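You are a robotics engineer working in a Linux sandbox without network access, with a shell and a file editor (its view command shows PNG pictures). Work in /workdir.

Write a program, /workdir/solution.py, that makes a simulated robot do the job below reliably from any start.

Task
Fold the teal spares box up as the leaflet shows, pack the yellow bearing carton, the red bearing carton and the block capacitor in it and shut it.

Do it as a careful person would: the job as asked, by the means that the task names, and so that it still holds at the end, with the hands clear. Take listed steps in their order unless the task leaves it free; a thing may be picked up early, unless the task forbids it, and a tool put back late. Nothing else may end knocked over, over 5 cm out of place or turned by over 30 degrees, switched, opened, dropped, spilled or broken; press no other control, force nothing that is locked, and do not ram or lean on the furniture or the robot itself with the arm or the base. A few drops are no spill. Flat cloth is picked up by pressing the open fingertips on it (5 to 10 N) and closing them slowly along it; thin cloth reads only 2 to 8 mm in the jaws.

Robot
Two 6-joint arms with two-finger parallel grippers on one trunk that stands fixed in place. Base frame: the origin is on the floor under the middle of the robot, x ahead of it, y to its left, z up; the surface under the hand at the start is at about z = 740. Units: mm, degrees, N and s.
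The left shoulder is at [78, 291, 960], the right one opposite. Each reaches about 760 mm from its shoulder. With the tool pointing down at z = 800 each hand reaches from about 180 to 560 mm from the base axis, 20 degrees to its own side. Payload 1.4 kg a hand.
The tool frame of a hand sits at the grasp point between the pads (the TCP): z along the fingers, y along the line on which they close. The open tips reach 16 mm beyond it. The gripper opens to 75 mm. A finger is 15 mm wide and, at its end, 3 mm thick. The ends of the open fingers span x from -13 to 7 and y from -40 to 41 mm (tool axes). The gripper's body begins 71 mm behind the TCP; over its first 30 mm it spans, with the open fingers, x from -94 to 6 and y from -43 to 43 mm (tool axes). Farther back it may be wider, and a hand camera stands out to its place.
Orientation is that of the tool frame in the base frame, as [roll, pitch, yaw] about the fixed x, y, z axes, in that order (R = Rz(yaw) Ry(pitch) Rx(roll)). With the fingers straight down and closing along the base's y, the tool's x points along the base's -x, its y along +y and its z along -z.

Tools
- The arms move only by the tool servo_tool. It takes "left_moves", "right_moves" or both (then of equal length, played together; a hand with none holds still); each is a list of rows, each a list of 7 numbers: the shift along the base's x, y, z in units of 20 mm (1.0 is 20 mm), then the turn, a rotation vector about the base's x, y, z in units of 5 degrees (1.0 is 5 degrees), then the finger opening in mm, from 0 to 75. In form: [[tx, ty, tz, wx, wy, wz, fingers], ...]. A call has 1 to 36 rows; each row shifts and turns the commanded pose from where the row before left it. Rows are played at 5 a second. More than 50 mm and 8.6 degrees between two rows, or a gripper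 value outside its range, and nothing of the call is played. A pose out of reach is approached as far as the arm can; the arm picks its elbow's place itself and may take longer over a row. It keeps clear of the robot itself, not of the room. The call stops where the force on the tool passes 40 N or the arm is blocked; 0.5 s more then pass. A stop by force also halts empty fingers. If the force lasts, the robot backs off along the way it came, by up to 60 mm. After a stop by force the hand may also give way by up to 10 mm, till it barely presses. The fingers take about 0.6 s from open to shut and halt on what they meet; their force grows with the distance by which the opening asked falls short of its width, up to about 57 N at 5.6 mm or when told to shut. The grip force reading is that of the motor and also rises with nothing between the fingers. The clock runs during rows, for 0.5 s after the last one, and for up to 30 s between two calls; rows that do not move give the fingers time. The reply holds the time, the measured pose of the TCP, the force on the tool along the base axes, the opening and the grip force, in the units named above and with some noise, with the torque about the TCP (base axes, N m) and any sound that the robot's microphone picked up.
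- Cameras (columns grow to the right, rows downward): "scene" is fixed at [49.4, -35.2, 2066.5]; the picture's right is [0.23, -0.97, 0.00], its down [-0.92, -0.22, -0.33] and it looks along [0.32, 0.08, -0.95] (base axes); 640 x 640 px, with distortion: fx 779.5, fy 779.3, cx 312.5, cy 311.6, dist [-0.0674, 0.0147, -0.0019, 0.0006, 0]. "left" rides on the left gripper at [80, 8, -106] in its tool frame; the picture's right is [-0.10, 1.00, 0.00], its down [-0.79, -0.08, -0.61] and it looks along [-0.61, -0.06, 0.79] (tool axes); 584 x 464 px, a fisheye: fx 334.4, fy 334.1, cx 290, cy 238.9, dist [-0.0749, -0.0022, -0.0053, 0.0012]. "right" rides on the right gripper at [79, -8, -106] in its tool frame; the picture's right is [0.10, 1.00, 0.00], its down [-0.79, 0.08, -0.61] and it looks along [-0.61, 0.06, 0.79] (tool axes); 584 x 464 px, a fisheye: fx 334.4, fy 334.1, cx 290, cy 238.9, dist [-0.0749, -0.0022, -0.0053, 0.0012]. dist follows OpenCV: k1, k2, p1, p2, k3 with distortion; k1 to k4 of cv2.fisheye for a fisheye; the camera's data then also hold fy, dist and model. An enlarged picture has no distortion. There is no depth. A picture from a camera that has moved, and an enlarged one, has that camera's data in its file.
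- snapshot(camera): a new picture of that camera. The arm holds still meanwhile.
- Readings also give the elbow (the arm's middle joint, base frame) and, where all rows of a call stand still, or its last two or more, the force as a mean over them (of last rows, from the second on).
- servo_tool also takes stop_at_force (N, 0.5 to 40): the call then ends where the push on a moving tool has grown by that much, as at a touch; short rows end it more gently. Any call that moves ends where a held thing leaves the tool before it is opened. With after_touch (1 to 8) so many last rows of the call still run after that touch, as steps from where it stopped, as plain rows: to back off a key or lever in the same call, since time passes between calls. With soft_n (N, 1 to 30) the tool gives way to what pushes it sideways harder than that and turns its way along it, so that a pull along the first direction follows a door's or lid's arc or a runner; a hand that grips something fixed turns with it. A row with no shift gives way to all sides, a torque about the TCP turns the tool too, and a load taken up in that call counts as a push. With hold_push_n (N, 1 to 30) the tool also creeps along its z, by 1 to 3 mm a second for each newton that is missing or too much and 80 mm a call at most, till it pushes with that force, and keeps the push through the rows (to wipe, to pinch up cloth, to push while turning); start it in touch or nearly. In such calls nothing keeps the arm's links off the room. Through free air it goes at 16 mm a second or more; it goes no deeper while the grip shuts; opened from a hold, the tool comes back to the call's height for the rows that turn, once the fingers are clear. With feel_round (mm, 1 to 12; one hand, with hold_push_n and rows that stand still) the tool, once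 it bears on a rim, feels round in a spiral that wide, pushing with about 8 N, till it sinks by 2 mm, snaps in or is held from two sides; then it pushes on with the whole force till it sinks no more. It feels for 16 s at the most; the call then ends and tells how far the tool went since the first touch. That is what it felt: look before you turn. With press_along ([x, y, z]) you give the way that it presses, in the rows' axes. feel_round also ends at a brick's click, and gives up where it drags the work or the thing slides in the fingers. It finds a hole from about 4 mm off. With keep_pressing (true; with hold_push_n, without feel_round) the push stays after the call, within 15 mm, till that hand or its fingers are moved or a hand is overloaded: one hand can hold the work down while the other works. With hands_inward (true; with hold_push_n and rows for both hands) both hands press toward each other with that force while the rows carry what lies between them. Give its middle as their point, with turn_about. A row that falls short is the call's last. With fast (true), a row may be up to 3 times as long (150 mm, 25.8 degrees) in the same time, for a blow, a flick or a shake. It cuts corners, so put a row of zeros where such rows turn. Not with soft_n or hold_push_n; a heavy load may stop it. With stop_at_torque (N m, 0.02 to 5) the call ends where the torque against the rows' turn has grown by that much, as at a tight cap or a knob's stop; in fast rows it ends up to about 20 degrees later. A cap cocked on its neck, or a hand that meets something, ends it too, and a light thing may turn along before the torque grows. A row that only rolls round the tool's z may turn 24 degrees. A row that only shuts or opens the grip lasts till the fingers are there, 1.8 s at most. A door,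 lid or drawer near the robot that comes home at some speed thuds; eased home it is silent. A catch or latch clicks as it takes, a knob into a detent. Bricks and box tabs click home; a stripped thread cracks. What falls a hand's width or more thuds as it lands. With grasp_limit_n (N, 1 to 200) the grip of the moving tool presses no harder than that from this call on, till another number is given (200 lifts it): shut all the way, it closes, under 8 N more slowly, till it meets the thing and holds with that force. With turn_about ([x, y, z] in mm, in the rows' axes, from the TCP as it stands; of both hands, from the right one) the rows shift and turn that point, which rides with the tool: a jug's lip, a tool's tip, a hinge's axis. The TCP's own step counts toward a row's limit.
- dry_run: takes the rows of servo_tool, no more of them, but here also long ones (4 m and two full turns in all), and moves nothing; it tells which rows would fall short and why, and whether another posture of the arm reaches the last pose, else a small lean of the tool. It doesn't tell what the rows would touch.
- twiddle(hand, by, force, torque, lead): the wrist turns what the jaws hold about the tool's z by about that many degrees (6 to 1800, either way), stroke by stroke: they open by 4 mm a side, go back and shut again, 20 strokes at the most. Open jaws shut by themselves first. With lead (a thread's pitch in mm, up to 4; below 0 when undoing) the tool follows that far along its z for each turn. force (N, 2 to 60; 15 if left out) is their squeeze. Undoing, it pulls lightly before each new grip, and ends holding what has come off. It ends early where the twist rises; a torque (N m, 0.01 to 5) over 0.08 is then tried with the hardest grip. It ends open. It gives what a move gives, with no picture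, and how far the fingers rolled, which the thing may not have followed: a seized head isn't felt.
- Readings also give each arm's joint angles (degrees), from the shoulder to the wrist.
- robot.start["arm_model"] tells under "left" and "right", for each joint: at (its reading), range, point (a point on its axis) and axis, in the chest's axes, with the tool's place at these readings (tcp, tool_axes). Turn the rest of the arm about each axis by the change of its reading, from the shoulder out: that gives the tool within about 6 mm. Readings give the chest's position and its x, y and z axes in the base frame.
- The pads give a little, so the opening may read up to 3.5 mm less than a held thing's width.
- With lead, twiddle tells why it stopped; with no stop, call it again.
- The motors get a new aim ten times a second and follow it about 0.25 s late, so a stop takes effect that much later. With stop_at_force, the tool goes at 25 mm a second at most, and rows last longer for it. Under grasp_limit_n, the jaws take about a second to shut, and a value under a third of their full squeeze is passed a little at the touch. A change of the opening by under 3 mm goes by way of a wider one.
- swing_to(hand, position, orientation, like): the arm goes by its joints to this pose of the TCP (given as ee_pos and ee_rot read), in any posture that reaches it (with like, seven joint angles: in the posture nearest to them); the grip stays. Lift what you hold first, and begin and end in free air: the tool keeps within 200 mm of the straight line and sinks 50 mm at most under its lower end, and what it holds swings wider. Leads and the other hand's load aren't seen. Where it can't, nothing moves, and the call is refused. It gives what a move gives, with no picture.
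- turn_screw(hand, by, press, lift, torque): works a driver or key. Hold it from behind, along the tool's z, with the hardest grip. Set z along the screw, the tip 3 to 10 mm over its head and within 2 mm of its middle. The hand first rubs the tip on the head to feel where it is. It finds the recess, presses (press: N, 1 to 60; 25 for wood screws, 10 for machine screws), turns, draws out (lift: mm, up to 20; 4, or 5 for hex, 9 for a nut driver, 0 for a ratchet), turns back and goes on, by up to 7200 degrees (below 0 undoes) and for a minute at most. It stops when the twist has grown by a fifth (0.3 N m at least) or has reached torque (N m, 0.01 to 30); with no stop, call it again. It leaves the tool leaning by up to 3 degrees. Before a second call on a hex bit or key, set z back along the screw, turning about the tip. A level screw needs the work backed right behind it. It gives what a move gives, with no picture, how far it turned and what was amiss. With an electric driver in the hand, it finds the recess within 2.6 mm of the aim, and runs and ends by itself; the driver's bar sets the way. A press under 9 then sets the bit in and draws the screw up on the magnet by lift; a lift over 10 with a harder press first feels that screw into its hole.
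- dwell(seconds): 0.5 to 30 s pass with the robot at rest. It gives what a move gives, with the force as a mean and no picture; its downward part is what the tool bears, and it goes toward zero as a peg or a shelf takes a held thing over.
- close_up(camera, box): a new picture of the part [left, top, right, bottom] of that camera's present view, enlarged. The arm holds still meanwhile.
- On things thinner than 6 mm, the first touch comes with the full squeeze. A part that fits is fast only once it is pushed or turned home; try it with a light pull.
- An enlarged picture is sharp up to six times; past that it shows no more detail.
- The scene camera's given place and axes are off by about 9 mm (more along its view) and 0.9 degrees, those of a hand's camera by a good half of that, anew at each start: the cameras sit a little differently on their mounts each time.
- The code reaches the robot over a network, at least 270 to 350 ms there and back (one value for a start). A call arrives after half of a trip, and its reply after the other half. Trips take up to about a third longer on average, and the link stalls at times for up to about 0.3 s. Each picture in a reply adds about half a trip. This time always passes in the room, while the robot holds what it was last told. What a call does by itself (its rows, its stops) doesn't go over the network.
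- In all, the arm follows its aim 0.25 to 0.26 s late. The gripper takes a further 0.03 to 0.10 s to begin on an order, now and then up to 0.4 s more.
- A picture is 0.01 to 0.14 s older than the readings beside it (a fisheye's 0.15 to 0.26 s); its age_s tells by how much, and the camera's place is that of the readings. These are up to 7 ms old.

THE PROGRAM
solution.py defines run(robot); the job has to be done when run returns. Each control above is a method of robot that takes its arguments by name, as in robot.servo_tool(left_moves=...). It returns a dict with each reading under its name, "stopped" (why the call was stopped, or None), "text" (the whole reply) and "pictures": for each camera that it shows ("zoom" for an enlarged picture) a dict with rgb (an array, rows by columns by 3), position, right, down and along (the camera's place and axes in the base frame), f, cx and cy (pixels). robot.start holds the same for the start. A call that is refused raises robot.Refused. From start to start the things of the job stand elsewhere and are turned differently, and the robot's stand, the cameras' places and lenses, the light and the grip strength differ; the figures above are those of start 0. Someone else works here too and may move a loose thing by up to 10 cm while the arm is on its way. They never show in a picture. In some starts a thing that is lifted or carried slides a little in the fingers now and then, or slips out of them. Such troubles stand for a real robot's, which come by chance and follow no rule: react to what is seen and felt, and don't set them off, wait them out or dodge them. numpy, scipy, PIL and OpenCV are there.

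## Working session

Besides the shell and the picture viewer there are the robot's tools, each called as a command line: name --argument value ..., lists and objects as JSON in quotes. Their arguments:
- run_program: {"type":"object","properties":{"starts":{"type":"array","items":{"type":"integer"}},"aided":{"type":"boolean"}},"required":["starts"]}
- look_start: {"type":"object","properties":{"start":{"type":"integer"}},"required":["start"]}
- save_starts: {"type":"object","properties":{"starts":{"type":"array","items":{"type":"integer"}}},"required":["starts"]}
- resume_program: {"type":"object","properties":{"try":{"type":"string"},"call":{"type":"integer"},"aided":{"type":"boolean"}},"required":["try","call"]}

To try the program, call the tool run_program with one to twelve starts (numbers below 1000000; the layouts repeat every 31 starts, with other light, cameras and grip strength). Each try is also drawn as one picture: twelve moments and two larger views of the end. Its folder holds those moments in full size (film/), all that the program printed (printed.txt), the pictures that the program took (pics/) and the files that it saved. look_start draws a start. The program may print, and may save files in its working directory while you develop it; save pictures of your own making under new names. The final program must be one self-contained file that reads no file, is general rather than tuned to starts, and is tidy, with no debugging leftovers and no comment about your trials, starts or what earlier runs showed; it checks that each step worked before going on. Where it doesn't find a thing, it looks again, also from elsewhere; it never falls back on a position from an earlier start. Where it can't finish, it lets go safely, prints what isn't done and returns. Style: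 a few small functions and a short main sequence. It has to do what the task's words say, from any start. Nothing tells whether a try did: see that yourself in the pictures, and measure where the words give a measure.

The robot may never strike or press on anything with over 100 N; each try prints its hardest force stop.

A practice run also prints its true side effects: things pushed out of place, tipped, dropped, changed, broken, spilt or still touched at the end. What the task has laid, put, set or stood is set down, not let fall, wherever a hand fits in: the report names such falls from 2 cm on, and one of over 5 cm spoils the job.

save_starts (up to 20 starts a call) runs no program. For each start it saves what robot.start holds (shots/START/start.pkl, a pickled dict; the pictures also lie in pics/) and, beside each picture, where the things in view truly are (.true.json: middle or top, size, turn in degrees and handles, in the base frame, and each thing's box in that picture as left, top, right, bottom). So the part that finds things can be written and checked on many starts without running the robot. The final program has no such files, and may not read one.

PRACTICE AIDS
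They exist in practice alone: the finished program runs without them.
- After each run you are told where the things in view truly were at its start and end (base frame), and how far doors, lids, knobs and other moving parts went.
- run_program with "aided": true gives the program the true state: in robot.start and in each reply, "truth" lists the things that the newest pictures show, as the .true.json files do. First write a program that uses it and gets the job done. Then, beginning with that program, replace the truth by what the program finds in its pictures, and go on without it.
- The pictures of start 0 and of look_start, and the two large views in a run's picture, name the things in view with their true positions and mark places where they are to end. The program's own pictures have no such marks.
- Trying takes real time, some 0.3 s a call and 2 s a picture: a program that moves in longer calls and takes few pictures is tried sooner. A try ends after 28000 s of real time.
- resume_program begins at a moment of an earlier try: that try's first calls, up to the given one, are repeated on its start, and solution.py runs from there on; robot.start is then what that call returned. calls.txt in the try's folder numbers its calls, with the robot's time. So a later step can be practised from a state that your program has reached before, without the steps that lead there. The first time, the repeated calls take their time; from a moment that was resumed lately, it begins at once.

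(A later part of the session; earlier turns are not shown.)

```bash
cd /workdir; ls; wc -l src/*.py spy.py solution.py
```

```text
__pycache__
build.py
core.py
dev.py
kin.py
mont.py
pics
pin.py
runs
sh.py
shots
solution.py
spy.py
src
start0
tmp
vis.py
  289 src/a_base.py
  265 src/b_box.py
  268 src/c_cell.py
  201 src/d_fold.py
   58 spy.py
   20 solution.py
 1101 total
```

```bash
cd /workdir; cat src/a_base.py src/b_box.py
```

```text
"""Fold the teal spares box, pack two cartons and a capacitor in it and shut it.

Lengths are in mm, angles in degrees, forces in N. A pose is a 4 x 4 matrix; that of a
hand has its origin between the ends of the fingers. The box frame lies on the table
under the middle of the floor panel, with x toward the lid.
"""
from collections import namedtuple

import cv2
import numpy as np
from scipy.ndimage import map_coordinates
from scipy.optimize import least_squares
from scipy.spatial.transform import Rotation

TABLE = 740.0
CARD = 2.7
OPEN = 75.0
UP = np.array([0.0, 0.0, 1.0])
HANDS = ("left", "right")


class Trouble(Exception):
    """A step did not work."""


# ---------------------------------------------------------------- poses

def heading(angle):
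    return np.array([np.cos(np.radians(angle)), np.sin(np.radians(angle)), 0.0])


def wrap(angle):
    return (angle + 180.0) % 360.0 - 180.0


def shift(vector):
    pose = np.eye(4)
    pose[:3, 3] = vector
    return pose


def turn(vector, about=(0.0, 0.0, 0.0)):
    """The pose that turns by a rotation vector about a point."""
    pose = np.eye(4)
    pose[:3, :3] = cv2.Rodrigues(np.radians(np.asarray(vector, float)))[0]
    pose[:3, 3] = about - pose[:3, :3] @ about
    return pose


def turn_between(first, second):
    return Rotation.from_matrix(second[:3, :3] @ first[:3, :3].T).as_rotvec(degrees=True)


def blend(first, second, share):
    pose = turn(share * turn_between(first, second)) @ first
    pose[:3, 3] = first[:3, 3] + share * (second[:3, 3] - first[:3, 3])
    return pose


def carry(pose, points):
    return np.asarray(points, float) @ pose[:3, :3].T + pose[:3, 3]


def on_table(place):
    """The pose of a frame that lies on the table at (x, y, heading)."""
    return shift([place[0], place[1], TABLE]) @ turn(UP * place[2])


def aim(point, camera, pitch=0.0, lean=0.0, toward=0.0):
    """A hand that points down at a point, with its camera on the side of a heading.

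    Its top is tipped to the camera's side by pitch, then to the heading toward by lean.
    """
    upright = turn(UP * camera) @ np.diag([1.0, -1.0, -1.0, 1.0])
    return shift(point) @ turn(heading(toward + 90) * lean) @ turn(heading(camera + 90) * pitch) @ upright


# ---------------------------------------------------------------- arms

SHOULDERS = {"left": np.array([60.0, 300.0, 960.0]), "right": np.array([60.0, -300.0, 960.0])}
JOINT_AXES = np.eye(3)[[2, 1, 1, 1, 0, 2]]
LINKS = np.array([[20, 0, 0], [0, 0, 264], [0, 0, 252.2], [0, 0, 74], [0, 0, 0], [43.8, 0, 182.5]])
JOINT_RANGE = np.array([[-110, 110], [-85, 115], [20, 155], [-73, 100], [-85, 85], [-117, 117]])
STIFFNESS = np.radians([80e3, 80e3, 80e3, 12e3, 12e3, 12e3])  # N mm per degree
FRICTION = np.array([0.12, 0.35, 0.28, 0.34, 0.24, 0.18])  # how far a moving joint trails its command
FLEX = 0.065  # the share of a joint's give that its reading misses
TCP = shift([0, 0, -16])
# Balls (link, x, y, z, radius) that cover the forearm, the wrist, the hand and its camera.
BALLS = np.array([[3, 0, 0, -180, 34], [3, 0, 0, -110, 30], [3, 0, 0, -40, 36], [3, 10, 0, 14, 46], [4, 0, 0, -9, 32],
                  [4, -68, 0, -3, 35], [6, -44, 0, -170, 31], [6, -44, 0, -125, 31], [6, -13, 0, -57, 20], [6, 0, 0, -10, 11],
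                  [6, -89, 60, -87, 8], [6, -89, -60, -87, 8], [6, -80, 0, -95, 18], [6, -10, 42, -95, 10],
                  [6, -10, -42, -95, 10], [6, 38, 0, -135, 8], [6, 87, 0, -133, 15]])

# A way point of a hand: its pose, its opening, and the force and torque (N mm) that it exerts.
Way = namedtuple("Way", "pose width push", defaults=[np.zeros(6)])


def chain(hand, joints):
    """The poses of the shoulder and of the six links, the last being the hand; joints may be an array of postures."""
    poses = [np.broadcast_to(shift(SHOULDERS[hand]), (*joints.shape[:-1], 4, 4))]
    for axis, link, angles in zip(JOINT_AXES, LINKS, np.moveaxis(np.radians(joints), -1, 0)):
        skew = np.pad(np.cross(np.eye(3), axis), (0, 1))
        turned = np.eye(4) + np.multiply.outer(np.sin(angles), skew) + np.multiply.outer(1 - np.cos(angles), skew @ skew)
        poses.append(poses[-1] @ turned @ shift(link))
    return np.stack(poses, -3)


def solve(hand, pose):
    """The joint angles for a pose of the hand, or for an array of poses."""
    axes = pose[..., :3, :3]
    wrist = pose[..., :3, 3] - axes @ LINKS[5] - SHOULDERS[hand]
    swing = np.arctan2(wrist[..., 1], wrist[..., 0])
    outward = np.stack([np.cos(swing), np.sin(swing), 0 * swing], -1)
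    fingers = axes[..., 2]
    pitch = np.arctan2(-(fingers * outward).sum(-1), -fingers[..., 2])
    tilt = -np.arcsin((fingers * np.cross(UP, outward)).sum(-1))
    unrolled = UP * np.sin(pitch)[..., None] - outward * np.cos(pitch)[..., None]
    roll = np.arctan2(-(unrolled * axes[..., 1]).sum(-1), (unrolled * axes[..., 0]).sum(-1))
    upper, fore, link = LINKS[1:4, 2]
    out = np.hypot(wrist[..., 0], wrist[..., 1]) - LINKS[0, 0] + link * np.sin(pitch)
    high = wrist[..., 2] + link * np.cos(pitch)
    elbow = np.arccos(np.clip((out ** 2 + high ** 2 - upper ** 2 - fore ** 2) / (2 * upper * fore), -1, 1))
    lift = np.arctan2(out, high) - np.arctan2(fore * np.sin(elbow), upper + fore * np.cos(elbow))
    return np.degrees(np.stack([swing, lift, elbow, np.pi + pitch - lift - elbow, tilt, roll], -1))


def joint_margins(hand, poses):
    """By how many degrees the tightest joint stays within its range at each pose."""
    joints = solve(hand, np.asarray(poses))
    return np.minimum(joints - JOINT_RANGE[:, 0], JOINT_RANGE[:, 1] - joints).min(-1)


def balls(hand, joints):
    poses = np.take(chain(hand, joints), BALLS[:, 0], -3)
    return np.einsum("...kij,kj->...ki", poses[..., :3, :3], BALLS[:, 1:4]) + poses[..., :3, 3]


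def clearance(left, right):
    """How far the arms are apart in each pair of postures."""
    apart = np.linalg.norm(balls("left", left)[..., None, :] - balls("right", right)[..., None, :, :], axis=-1)
    return (apart - BALLS[:, 4:] - BALLS[:, 4]).min((-2, -1))


def give(hand, joints, push):
    """By how much the soft joints give way when the hand pushes."""
    poses = chain(hand, joints)
    axes = np.einsum("...kij,kj->...ki", poses[..., :6, :3, :3], JOINT_AXES)
    levers = np.cross(axes, poses[..., 6:, :3, 3] - poses[..., :6, :3, 3])
    return np.einsum("...kj,...j->...k", np.concatenate([levers, axes], -1), push) / STIFFNESS


class Arm:
    """One soft arm: what it reads, what it was told and how both differ from the truth."""

    def __init__(self, name, start):
        self.name = name
        self.offsets = np.zeros(6)
        self.slack = np.zeros(6)
        self.read(start)
        self.lens = np.linalg.inv(self.read_pose) @ camera_pose(start["pictures"][name])
        self.mount = np.eye(4)
        self.restart()

    def read(self, reply):
        angles = Rotation.from_euler("xyz", reply[self.name + "_ee_rot"], degrees=True)
        tcp = shift(reply[self.name + "_ee_pos"]) @ turn(angles.as_rotvec(degrees=True))
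        self.read_pose = tcp @ np.linalg.inv(TCP)
        self.joints = solve(self.name, self.read_pose)
        self.width = reply[self.name + "_width"]
        self.grip = reply[self.name + "_finger_force"]

    def restart(self):
        """After a stop the robot commands about the pose that it measured."""
        self.command = self.read_pose @ TCP
        self.wanted, self.flex = self.joints, 0.0
        self.way = Way(self.pose, min(self.width, OPEN))
        self.adrift = True

    @property
    def pose(self):
        return chain(self.name, self.joints + self.offsets - self.flex)[6]

    def rows(self, way):
        """The rows that take the hand to a way point and make it push with its force."""
        joints = solve(self.name, way.pose)
        wanted = joints - self.offsets
        self.slack = np.clip(self.slack + (wanted - self.wanted) / 0.3, -1, 1)
        deflection = give(self.name, joints, way.push)
        deep = chain(self.name, joints + deflection)[6] @ TCP
        excess = max(np.linalg.norm((deep - way.pose @ TCP)[:3, 3]) / 125, np.linalg.norm(turn_between(way.pose, deep)) / 20, 1)
        command = chain(self.name, wanted + FRICTION * self.slack + deflection / excess)[6] @ TCP
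        step = np.r_[(command - self.command)[:3, 3] / 20, turn_between(self.command, command) / 5]
        count = int(max(np.linalg.norm(step[:3]) / 2.45, np.linalg.norm(step[3:]) / 1.7)) + 1
        self.command, self.wanted, self.way, self.flex = command, wanted, way, FLEX * deflection / excess
        return [[*map(float, step / count), float(way.width)]] * count


def steps_between(first, second, step):
    """How many rows it takes between two way points, at step mm a row and with a gentle change of force."""
    return int(max(np.linalg.norm((second.pose - first.pose)[:3, 3]) / step,
                   np.linalg.norm(turn_between(first.pose, second.pose)) / 7,
                   np.linalg.norm((second.push - first.push)[:3]) / 5) - 1e-6) + 1


def between(first, second, count):
    return [Way(blend(first.pose, second.pose, share), second.width, first.push + share * (second.push - first.push))
            for share in np.arange(1, count + 1) / count]


def line(first, second, step):
    return between(first, second, steps_between(first, second, step))


# ---------------------------------------------------------------- cameras

def camera_pose(picture):
    pose = shift(picture["position"])
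    axes = np.stack([picture["right"], picture["down"], picture["along"]], 1)
    pose[:3, :3] = Rotation.from_matrix(axes).as_matrix()
    return pose


def project(picture, eye, points):
    """The pixels of points, for a camera at the pose eye."""
    x, y, z = np.moveaxis((points - eye[:3, 3]) @ eye[:3, :3], -1, 0)
    if picture.get("model") == "fisheye":
        radius = np.hypot(x, y) + 1e-9
        angle = np.minimum(np.arctan2(radius, z), 1.3)
        gain = angle * np.polyval([*picture["dist"][::-1], 1], angle ** 2) / radius
    else:
        k1, k2 = picture.get("dist", (0, 0))[:2]
        gain = np.polyval([k2, k1, 1], (x ** 2 + y ** 2) / z ** 2) / z
    return np.stack([picture["cx"] + picture["f"] * gain * x,
                     picture["cy"] + picture.get("fy", picture["f"]) * gain * y], -1)


def sample(image, pixels):
    return map_coordinates(image, [pixels[..., 1], pixels[..., 0]], order=1, cval=0.0)


def tealness(rgb):
    """Well above 0 on the card, below 0 on the table and on cut edges, near 0 on the grey robot."""
    rgb = rgb.astype("f4")
    return (rgb[..., 1] + rgb[..., 2] - 2 * rgb[..., 0]) / (rgb.sum(-1) + 30)


FINGER_ENDS = np.array([[5.3, -38.9, -0.3], [5.3, 38.9, -0.3]])


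def find_finger_end(picture, near):
    """The pixel of the tip of a grey finger that is seen against the card, or None."""
    size, scale = 180, picture["f"] / 668
    to_picture = np.array([[scale, 0, near[0] - scale * size / 2], [0, scale, near[1] - scale * size / 2]])
    patch = cv2.warpAffine(cv2.GaussianBlur(picture["rgb"].astype("f4"), (0, 0), 0.7), to_picture, (size, size),
                           flags=cv2.INTER_CUBIC | cv2.WARP_INVERSE_MAP, borderMode=cv2.BORDER_REPLICATE)
    grey = (np.ptp(patch, axis=-1) < 0.2 * (patch.max(-1) + 15)).astype("u1")
    labels = cv2.connectedComponents(cv2.morphologyEx(grey, cv2.MORPH_OPEN, np.ones((3, 3), "u1")))[1]
    if not labels[-1].any():
        return None
    finger = labels == np.bincount(labels[-1][labels[-1] > 0]).argmax()
    row = np.argmax(finger.any(1))
    column = int(np.nonzero(finger[row])[0].mean())
    if not (14 <= row <= size - 25 and 14 < column < size - 14) or finger[row + 12].sum() > 30:
        return None
    behind = np.median(patch[row - 12:row - 7, column - 6:column + 7], (0, 1))
    own = np.median(patch[row + 8:row + 14][finger[row + 8:row + 14]], 0)
    hue = behind - behind.mean()
    share = (patch[row - 8:row + 12, column - 12:column + 13] - own) @ hue / (hue @ (behind - own))
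    tip = cv2.resize(share, None, fx=4, fy=4, interpolation=cv2.INTER_CUBIC) < 0.5
    top = np.argmax(tip.sum(1) >= 24)
    if tip[top].sum() < 24:
        return None
    return to_picture @ [column - 12.375 + np.nonzero(tip[top:top + 24])[1].mean() / 4, row - 8.5 + top / 4, 1]


def fit_mount(picture, lens):
    """How a hand's camera is off its given place, from where it sees the open fingers; or None."""
    ends = [find_finger_end(picture, pixel) for pixel in project(picture, lens, FINGER_ENDS)]
    if ends[0] is None or ends[1] is None:
        return None

    def mount(error):
        return shift(error[:3]) @ turn(error[3:], lens[:3, 3])

    def misfit(error):
        pixels = project(picture, mount(error) @ lens, FINGER_ENDS) - ends
        return np.r_[pixels.ravel() * 1000 / picture["f"], error[:3] / 5, error[3:] / 0.4]

    return mount(least_squares(misfit, np.zeros(6)).x)


# ---------------------------------------------------------------- the box

# A panel hangs on its parent by a crease through the point hinge and lies toward the heading out.
Panel = namedtuple("Panel", "parent hinge out outline")


def both_halves(half):
    return half + [(x, -y) for x, y in half[::-1]]


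def blank_panels():
    panels = {
        "floor": Panel(None, (0, 0), 0, both_halves([(71.5, 76.5), (-71.5, 76.5)])),
        "front wall": Panel("floor", (-71.5, 0), 180, both_halves([(-71.5, 77.8), (-119.6, 77.8)])),
        "wall top": Panel("front wall", (-119.6, 0), 180, both_halves([(-119.6, 73.6), (-126.5, 73.6)])),
        "inner wall": Panel("wall top", (-126.5, 0), 180, both_halves(
            [(-126.5, 73.5), (-173, 70.7), (-173, 61), (-175.7, 59), (-175.7, 25), (-173, 23)])),
        "back wall": Panel("floor", (71.5, 0), 0, both_halves([(119.7, 77.8), (71.5, 77.8)])),
        "lid": Panel("back wall", (119.7, 0), 0, both_halves([(252.7, 72), (119.7, 72)])),
        "flap": Panel("lid", (252.7, 0), 0, both_halves([(293, 55.5), (252.7, 66.5)]))}
    for side, sign in (("left", 1), ("right", -1)):
        for name, parent, hinge, out, outline in (
                ("side", "floor", (0, 76.5), 90, [(68.2, 76.5), (68.2, 124.5), (-68.2, 124.5), (-68.2, 76.5)]),
                ("front ear", side + " side", (-68.2, 100), 180,
                 [(-68.2, 122.7), (-108, 122.7), (-127.8, 112.3), (-127.8, 79.4), (-68.2, 79.4)]),
                ("back ear", side + " side", (68.2, 100), 0,
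                 [(68.2, 79.4), (123.3, 79.4), (123.3, 112.3), (104.5, 122.7), (68.2, 122.7)]),
                ("wing", "lid", (200, 72), 90,
                 [(245, 72), (231, 111.7), (170, 111.7), (146, 98), (133, 87), (127.5, 79), (126, 72)])):
            panels[f"{side} {name}"] = Panel(parent, (hinge[0], sign * hinge[1]), sign * out,
                                             [(x, sign * y) for x, y in outline[::sign]])
    return panels


PANELS = blank_panels()
NAMES = list(PANELS)
MAP_CORNER = np.array([-200, -150])


def panel_map():
    """The number of the panel at each half millimetre of the flat blank."""
    numbers = np.full((600, 1040), -1, np.int32)
    for number, panel in enumerate(PANELS.values()):
        cv2.fillPoly(numbers, [np.rint((np.array(panel.outline) - MAP_CORNER) * 2).astype("i4")], number)
    return numbers


PANEL_MAP = panel_map()


def panel_at(points):
    cells = np.rint(np.clip((points[..., :2] - MAP_CORNER) * 2, 0, [1039, 599])).astype(int)
    return PANEL_MAP[cells[..., 1], cells[..., 0]]


def rim_points():
    """Points along the panels' edges: their panels, places and outward normals, and if the edge is a cut one."""
    rim = []
    for number, panel in enumerate(PANELS.values()):
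        corners = np.c_[panel.outline, np.full(len(panel.outline), CARD / 2)]
        for first, second in zip(corners, np.roll(corners, -1, 0)):
            length = np.linalg.norm(second - first)
            along = (second - first) / length
            rim += [(number, first + along * far, np.cross(along, UP)) for far in np.arange(4, length - 3, 5)]
    numbers, points, normals = map(np.array, zip(*rim))
    return numbers, points, normals, panel_at(points + 0.8 * normals) < 0


RIM_PANELS, RIM_POINTS, RIM_NORMALS, RIM_CUT = rim_points()


def panel_poses(shape):
    """The poses that take each panel from the flat blank to its place. A shape is x, y, heading and the creases' angles."""
    poses = {None: on_table(shape[:3])}
    for (name, panel), angle in zip(PANELS.items(), [0, *shape[3:]]):
        poses[name] = poses[panel.parent] @ turn(heading(panel.out - 90) * angle, (*panel.hinge, CARD / 2))
    return np.array([poses[name] for name in NAMES])


def first_hit(poses, origin, points):
    """Where the lines from origin through points first meet the card, as a share of the way to the points."""
    nearest = np.full(points.shape[:-1], np.inf)
    for number, back in enumerate(np.linalg.inv(poses)):
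        start = carry(back, origin)
        rays = carry(back, points) - start
        share = (CARD * (start[2] > CARD / 2) - start[2]) / (rays[..., 2] + 1e-9)
        meets = (share > 0) & (panel_at(start + share[..., None] * rays) == number)
        nearest = np.where(meets, np.minimum(nearest, share), nearest)
    return nearest


def rim_in_space(poses, origin):
    """The rim points on those faces of the card that look toward origin, and their outward normals."""
    poses = poses[RIM_PANELS]
    points = np.einsum("kij,kj->ki", poses[:, :3, :3], RIM_POINTS) + poses[:, :3, 3]
    faces = poses[:, :3, 2]
    points += faces * np.sign(((origin - points) * faces).sum(1))[:, None] * CARD / 2
    return points, np.einsum("kij,kj->ki", poses[:, :3, :3], RIM_NORMALS), faces


class View:
    """A picture, made ready for finding the card's edges in it."""

    def __init__(self, picture):
        self.picture = picture
        rgb = picture["rgb"].astype("f4")
        self.teal = tealness(rgb)
        self.level = rgb[..., 1] + rgb[..., 2] - 2 * rgb[..., 0]
        self.lit = (cv2.erode(cv2.dilate(rgb.max(-1), np.ones((5, 5))), np.ones((17, 17))) > 6).astype("f4")

    def rim(self, shape, eye):
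        """The rim points that should show as an edge: their numbers, pixels and outward directions."""
        poses, origin = panel_poses(shape), eye[:3, 3]
        points, normals, faces = rim_in_space(poses, origin)
        pixels = project(self.picture, eye, points)
        along = project(self.picture, eye, points + np.cross(normals, faces)) - pixels
        across = along[:, ::-1] * [1, -1] / (np.linalg.norm(along, axis=1)[:, None] + 1e-9)
        across *= np.sign(((project(self.picture, eye, points + normals) - pixels) * across).sum(1))[:, None]
        sight = (origin - points) / np.linalg.norm(origin - points, axis=1)[:, None]
        beyond = normals - sight * (normals * sight).sum(1)[:, None]
        beyond /= np.linalg.norm(beyond, axis=1)[:, None]
        free = np.isinf(first_hit(poses, origin, points + 2.5 * beyond))
        striped = RIM_CUT & ((normals * sight).sum(1) > 0.55) & (points[:, 2] > TABLE + 10)
        shown = (free | striped) & (first_hit(poses, origin, points) > 0.98) & (sample(self.lit, pixels) > 0.9)
        return np.nonzero(shown)[0], pixels[shown], across[shown]

    def edges(self, pixels, across, reach):
        """How far out from each pixel the teal ends, and whether such an end was found."""
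        steps = np.arange(-reach - 6, reach + 6.1, 0.5)
        lines = pixels[:, None] + steps[:, None] * across[:, None]
        aside = across[:, None, ::-1] * [2, -2]
        teal, level = (sum(sample(image, lines + k * aside) for k in (-1, 0, 1)) / 3 for image in (self.teal, self.level))
        ends = (teal[:, 6:-18] > 0.18) & (np.minimum(teal[:, 17:-7], teal[:, 22:-2]) < -0.04)
        drop = np.where(ends, level[:, 8:-16] - level[:, 16:-8], 0) / (1 + np.abs(steps[12:-12]) / reach)
        best = drop.argmax(1) + 12
        near = np.take_along_axis(level, best[:, None] + np.arange(-6, 7), 1)
        inside, outside = near[:, :2].mean(1)[:, None], near[:, -2:].mean(1)[:, None]
        filled = np.clip((near - outside) / (inside - outside + 1e-6), 0, 1).sum(1)
        return steps[best] + (filled - 6.5) / 2, drop.max(1, initial=0) > 8

    def agreement(self, shape, eye, panels=None):
        """How many rim points show an edge where they should, and how many plainly do not."""
        numbers, pixels, across = self.rim(shape, eye)
        if panels is not None:
            chosen = np.isin(RIM_PANELS[numbers], panels)
            pixels, across = pixels[chosen], across[chosen]
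        found = self.edges(pixels, across, 2.5)[1]
        wrong = (sample(self.teal, pixels - 4 * across) < -0.1) | (sample(self.teal, pixels + 3 * across) > 0.25)
        return found.sum(), (wrong & ~found).sum()


CELL = 4.0
GROUND = np.stack(np.meshgrid(np.arange(80, 900, CELL), np.arange(-560, 560, CELL), [TABLE], indexing="ij"), -1)[:, :, 0]


def search_box(views, shape, turns):
    """The place (x, y, heading) at which the box best covers the teal in some (view, eye) pairs."""
    votes = 0
    for view, eye in views:
        pixels = project(view.picture, eye, GROUND)
        teal = sample(view.teal, pixels) * sample(view.lit, pixels)
        votes = votes + 1.0 * (teal > 0.2) - 1.0 * (teal < -0.1)
    span = np.arange(-320, 321, CELL)
    patch = np.stack(np.meshgrid(span, span, [0], indexing="ij"), -1)[:, :, 0] + [shape[0], shape[1], TABLE]
    cover = np.isfinite(first_hit(panel_poses(shape), views[0][1][:3, 3], patch)).astype("f4")
    stamp = 2 * cover - cv2.dilate(cover, np.ones((11, 11)))
    middle = len(span) // 2
    votes = np.pad(np.clip(votes, -1, 1).astype("f4"), middle)
    best = []
    for angle in turns:
        turned = cv2.warpAffine(stamp, cv2.getRotationMatrix2D((middle, middle), float(angle), 1), stamp.shape)
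        score, cell = cv2.minMaxLoc(cv2.matchTemplate(votes, turned, cv2.TM_CCORR))[1::2]
        best.append((score / cover.sum(), *GROUND[cell[1], cell[0], :2], shape[2] + angle))
    return max(best)[0], np.array(max(best)[1:])


class Tracker:
    """A Kalman filter for the arms' joint offsets and the box's shape, fed by the hand cameras."""

    def __init__(self, arms):
        self.arms = arms
        self.state = np.zeros(15 + len(NAMES) - 1)
        self.cover = np.diag(np.r_[[2.5] * 12, 30, 30, 5, [0.2] * (len(NAMES) - 1)] ** 2)
        self.shape = self.state[12:]
        for number, arm in enumerate(arms.values()):
            arm.offsets = self.state[6 * number:6 * number + 6]

    @property
    def frame(self):
        return on_table(self.shape)

    def angle(self, name):
        return self.shape[2 + NAMES.index(name)]

    def forget(self, index, value, spread):
        self.state[index] = value
        self.cover[index, :] = self.cover[:, index] = 0
        self.cover[index, index] = np.square(spread)

    def expect_place(self, place):
        self.forget([12, 13, 14], place, [30, 30, 10])

    def expect_angle(self, name, angle, spread=8.0):
        self.forget(14 + NAMES.index(name), angle, spread)

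    def eye(self, arm, view, state=None):
        """Where the camera truly was when it took a picture."""
        first = 6 * HANDS.index(arm.name)
        offsets = (self.state if state is None else state)[first:first + 6]
        joints = solve(arm.name, camera_pose(view.picture) @ np.linalg.inv(arm.lens))
        return chain(arm.name, joints + offsets)[6] @ arm.mount @ arm.lens

    def fit(self, arm, view, state, reaches):
        """The state and covariance that best explain the edges in a picture."""
        first = 6 * HANDS.index(arm.name)
        drift = np.r_[np.zeros(12), 1.0, 1.0, 0.4, np.where(np.abs(self.shape[3:]) > 3, 1.5, 0.1)]
        drift[first:first + 6] = 0.15
        prior = np.linalg.inv(self.cover + np.diag(drift ** 2))
        state = state.copy()

        def pixels_at(state, numbers):
            eye = self.eye(arm, view, state)
            return project(view.picture, eye, rim_in_space(panel_poses(state[12:]), eye[:3, 3])[0][numbers])

        for reach in reaches:
            numbers, pixels, across = view.rim(state[12:], self.eye(arm, view, state))
            miss, found = view.edges(pixels, across, reach)
            slopes = np.zeros((len(numbers), len(state)))
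            for index in np.nonzero(drift)[0]:
                nudged = state + 0.01 * (np.arange(len(state)) == index)
                slopes[:, index] = np.clip(((pixels_at(nudged, numbers) - pixels) * across).sum(1) / 0.01, -30, 30)
            noise, step = max(reach / 4, 1.0), np.zeros(len(state))
            for _ in range(6):
                weights = found * np.where(RIM_CUT[numbers], 1, 0.1) / (noise ** 2 + (miss - slopes @ step) ** 2)
                information = prior + slopes.T @ (weights[:, None] * slopes)
                step = np.linalg.solve(information, prior @ (self.state - state) + slopes.T @ (weights * miss))
            state += step
        return state, np.linalg.inv(information)

    def update(self, arm, view, reaches=(20, 10, 5, 3, 3), guess=None):
        """Take in a picture; False if the box does not show in it as expected."""
        state = self.state.copy()
        if guess is not None:
            state[12:15] = guess
        state, cover = self.fit(arm, view, state, reaches)
        right, wrong = view.agreement(state[12:], self.eye(arm, view, state))
        self.last = (right, wrong, state - self.state)  #dbg
        if right < 30 or wrong > 0.45 * right:
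            return False
        self.state[:], self.cover = state, cover
        return True

    def scan(self, arm, view, name, angles):
        """Try angles for one crease against a picture and go on from the best."""
        eye, shape = self.eye(arm, view), self.shape.copy()
        scores = []
        for angle in angles:
            shape[2 + NAMES.index(name)] = angle
            right, wrong = view.agreement(shape, eye, [NAMES.index(name)])
            scores.append(right - 0.5 * wrong)
        self.scores = scores  #dbg
        self.expect_angle(name, angles[np.argmax(np.convolve(scores, [0.3, 1, 0.3], "same"))], 4.0)
        return max(scores)
```

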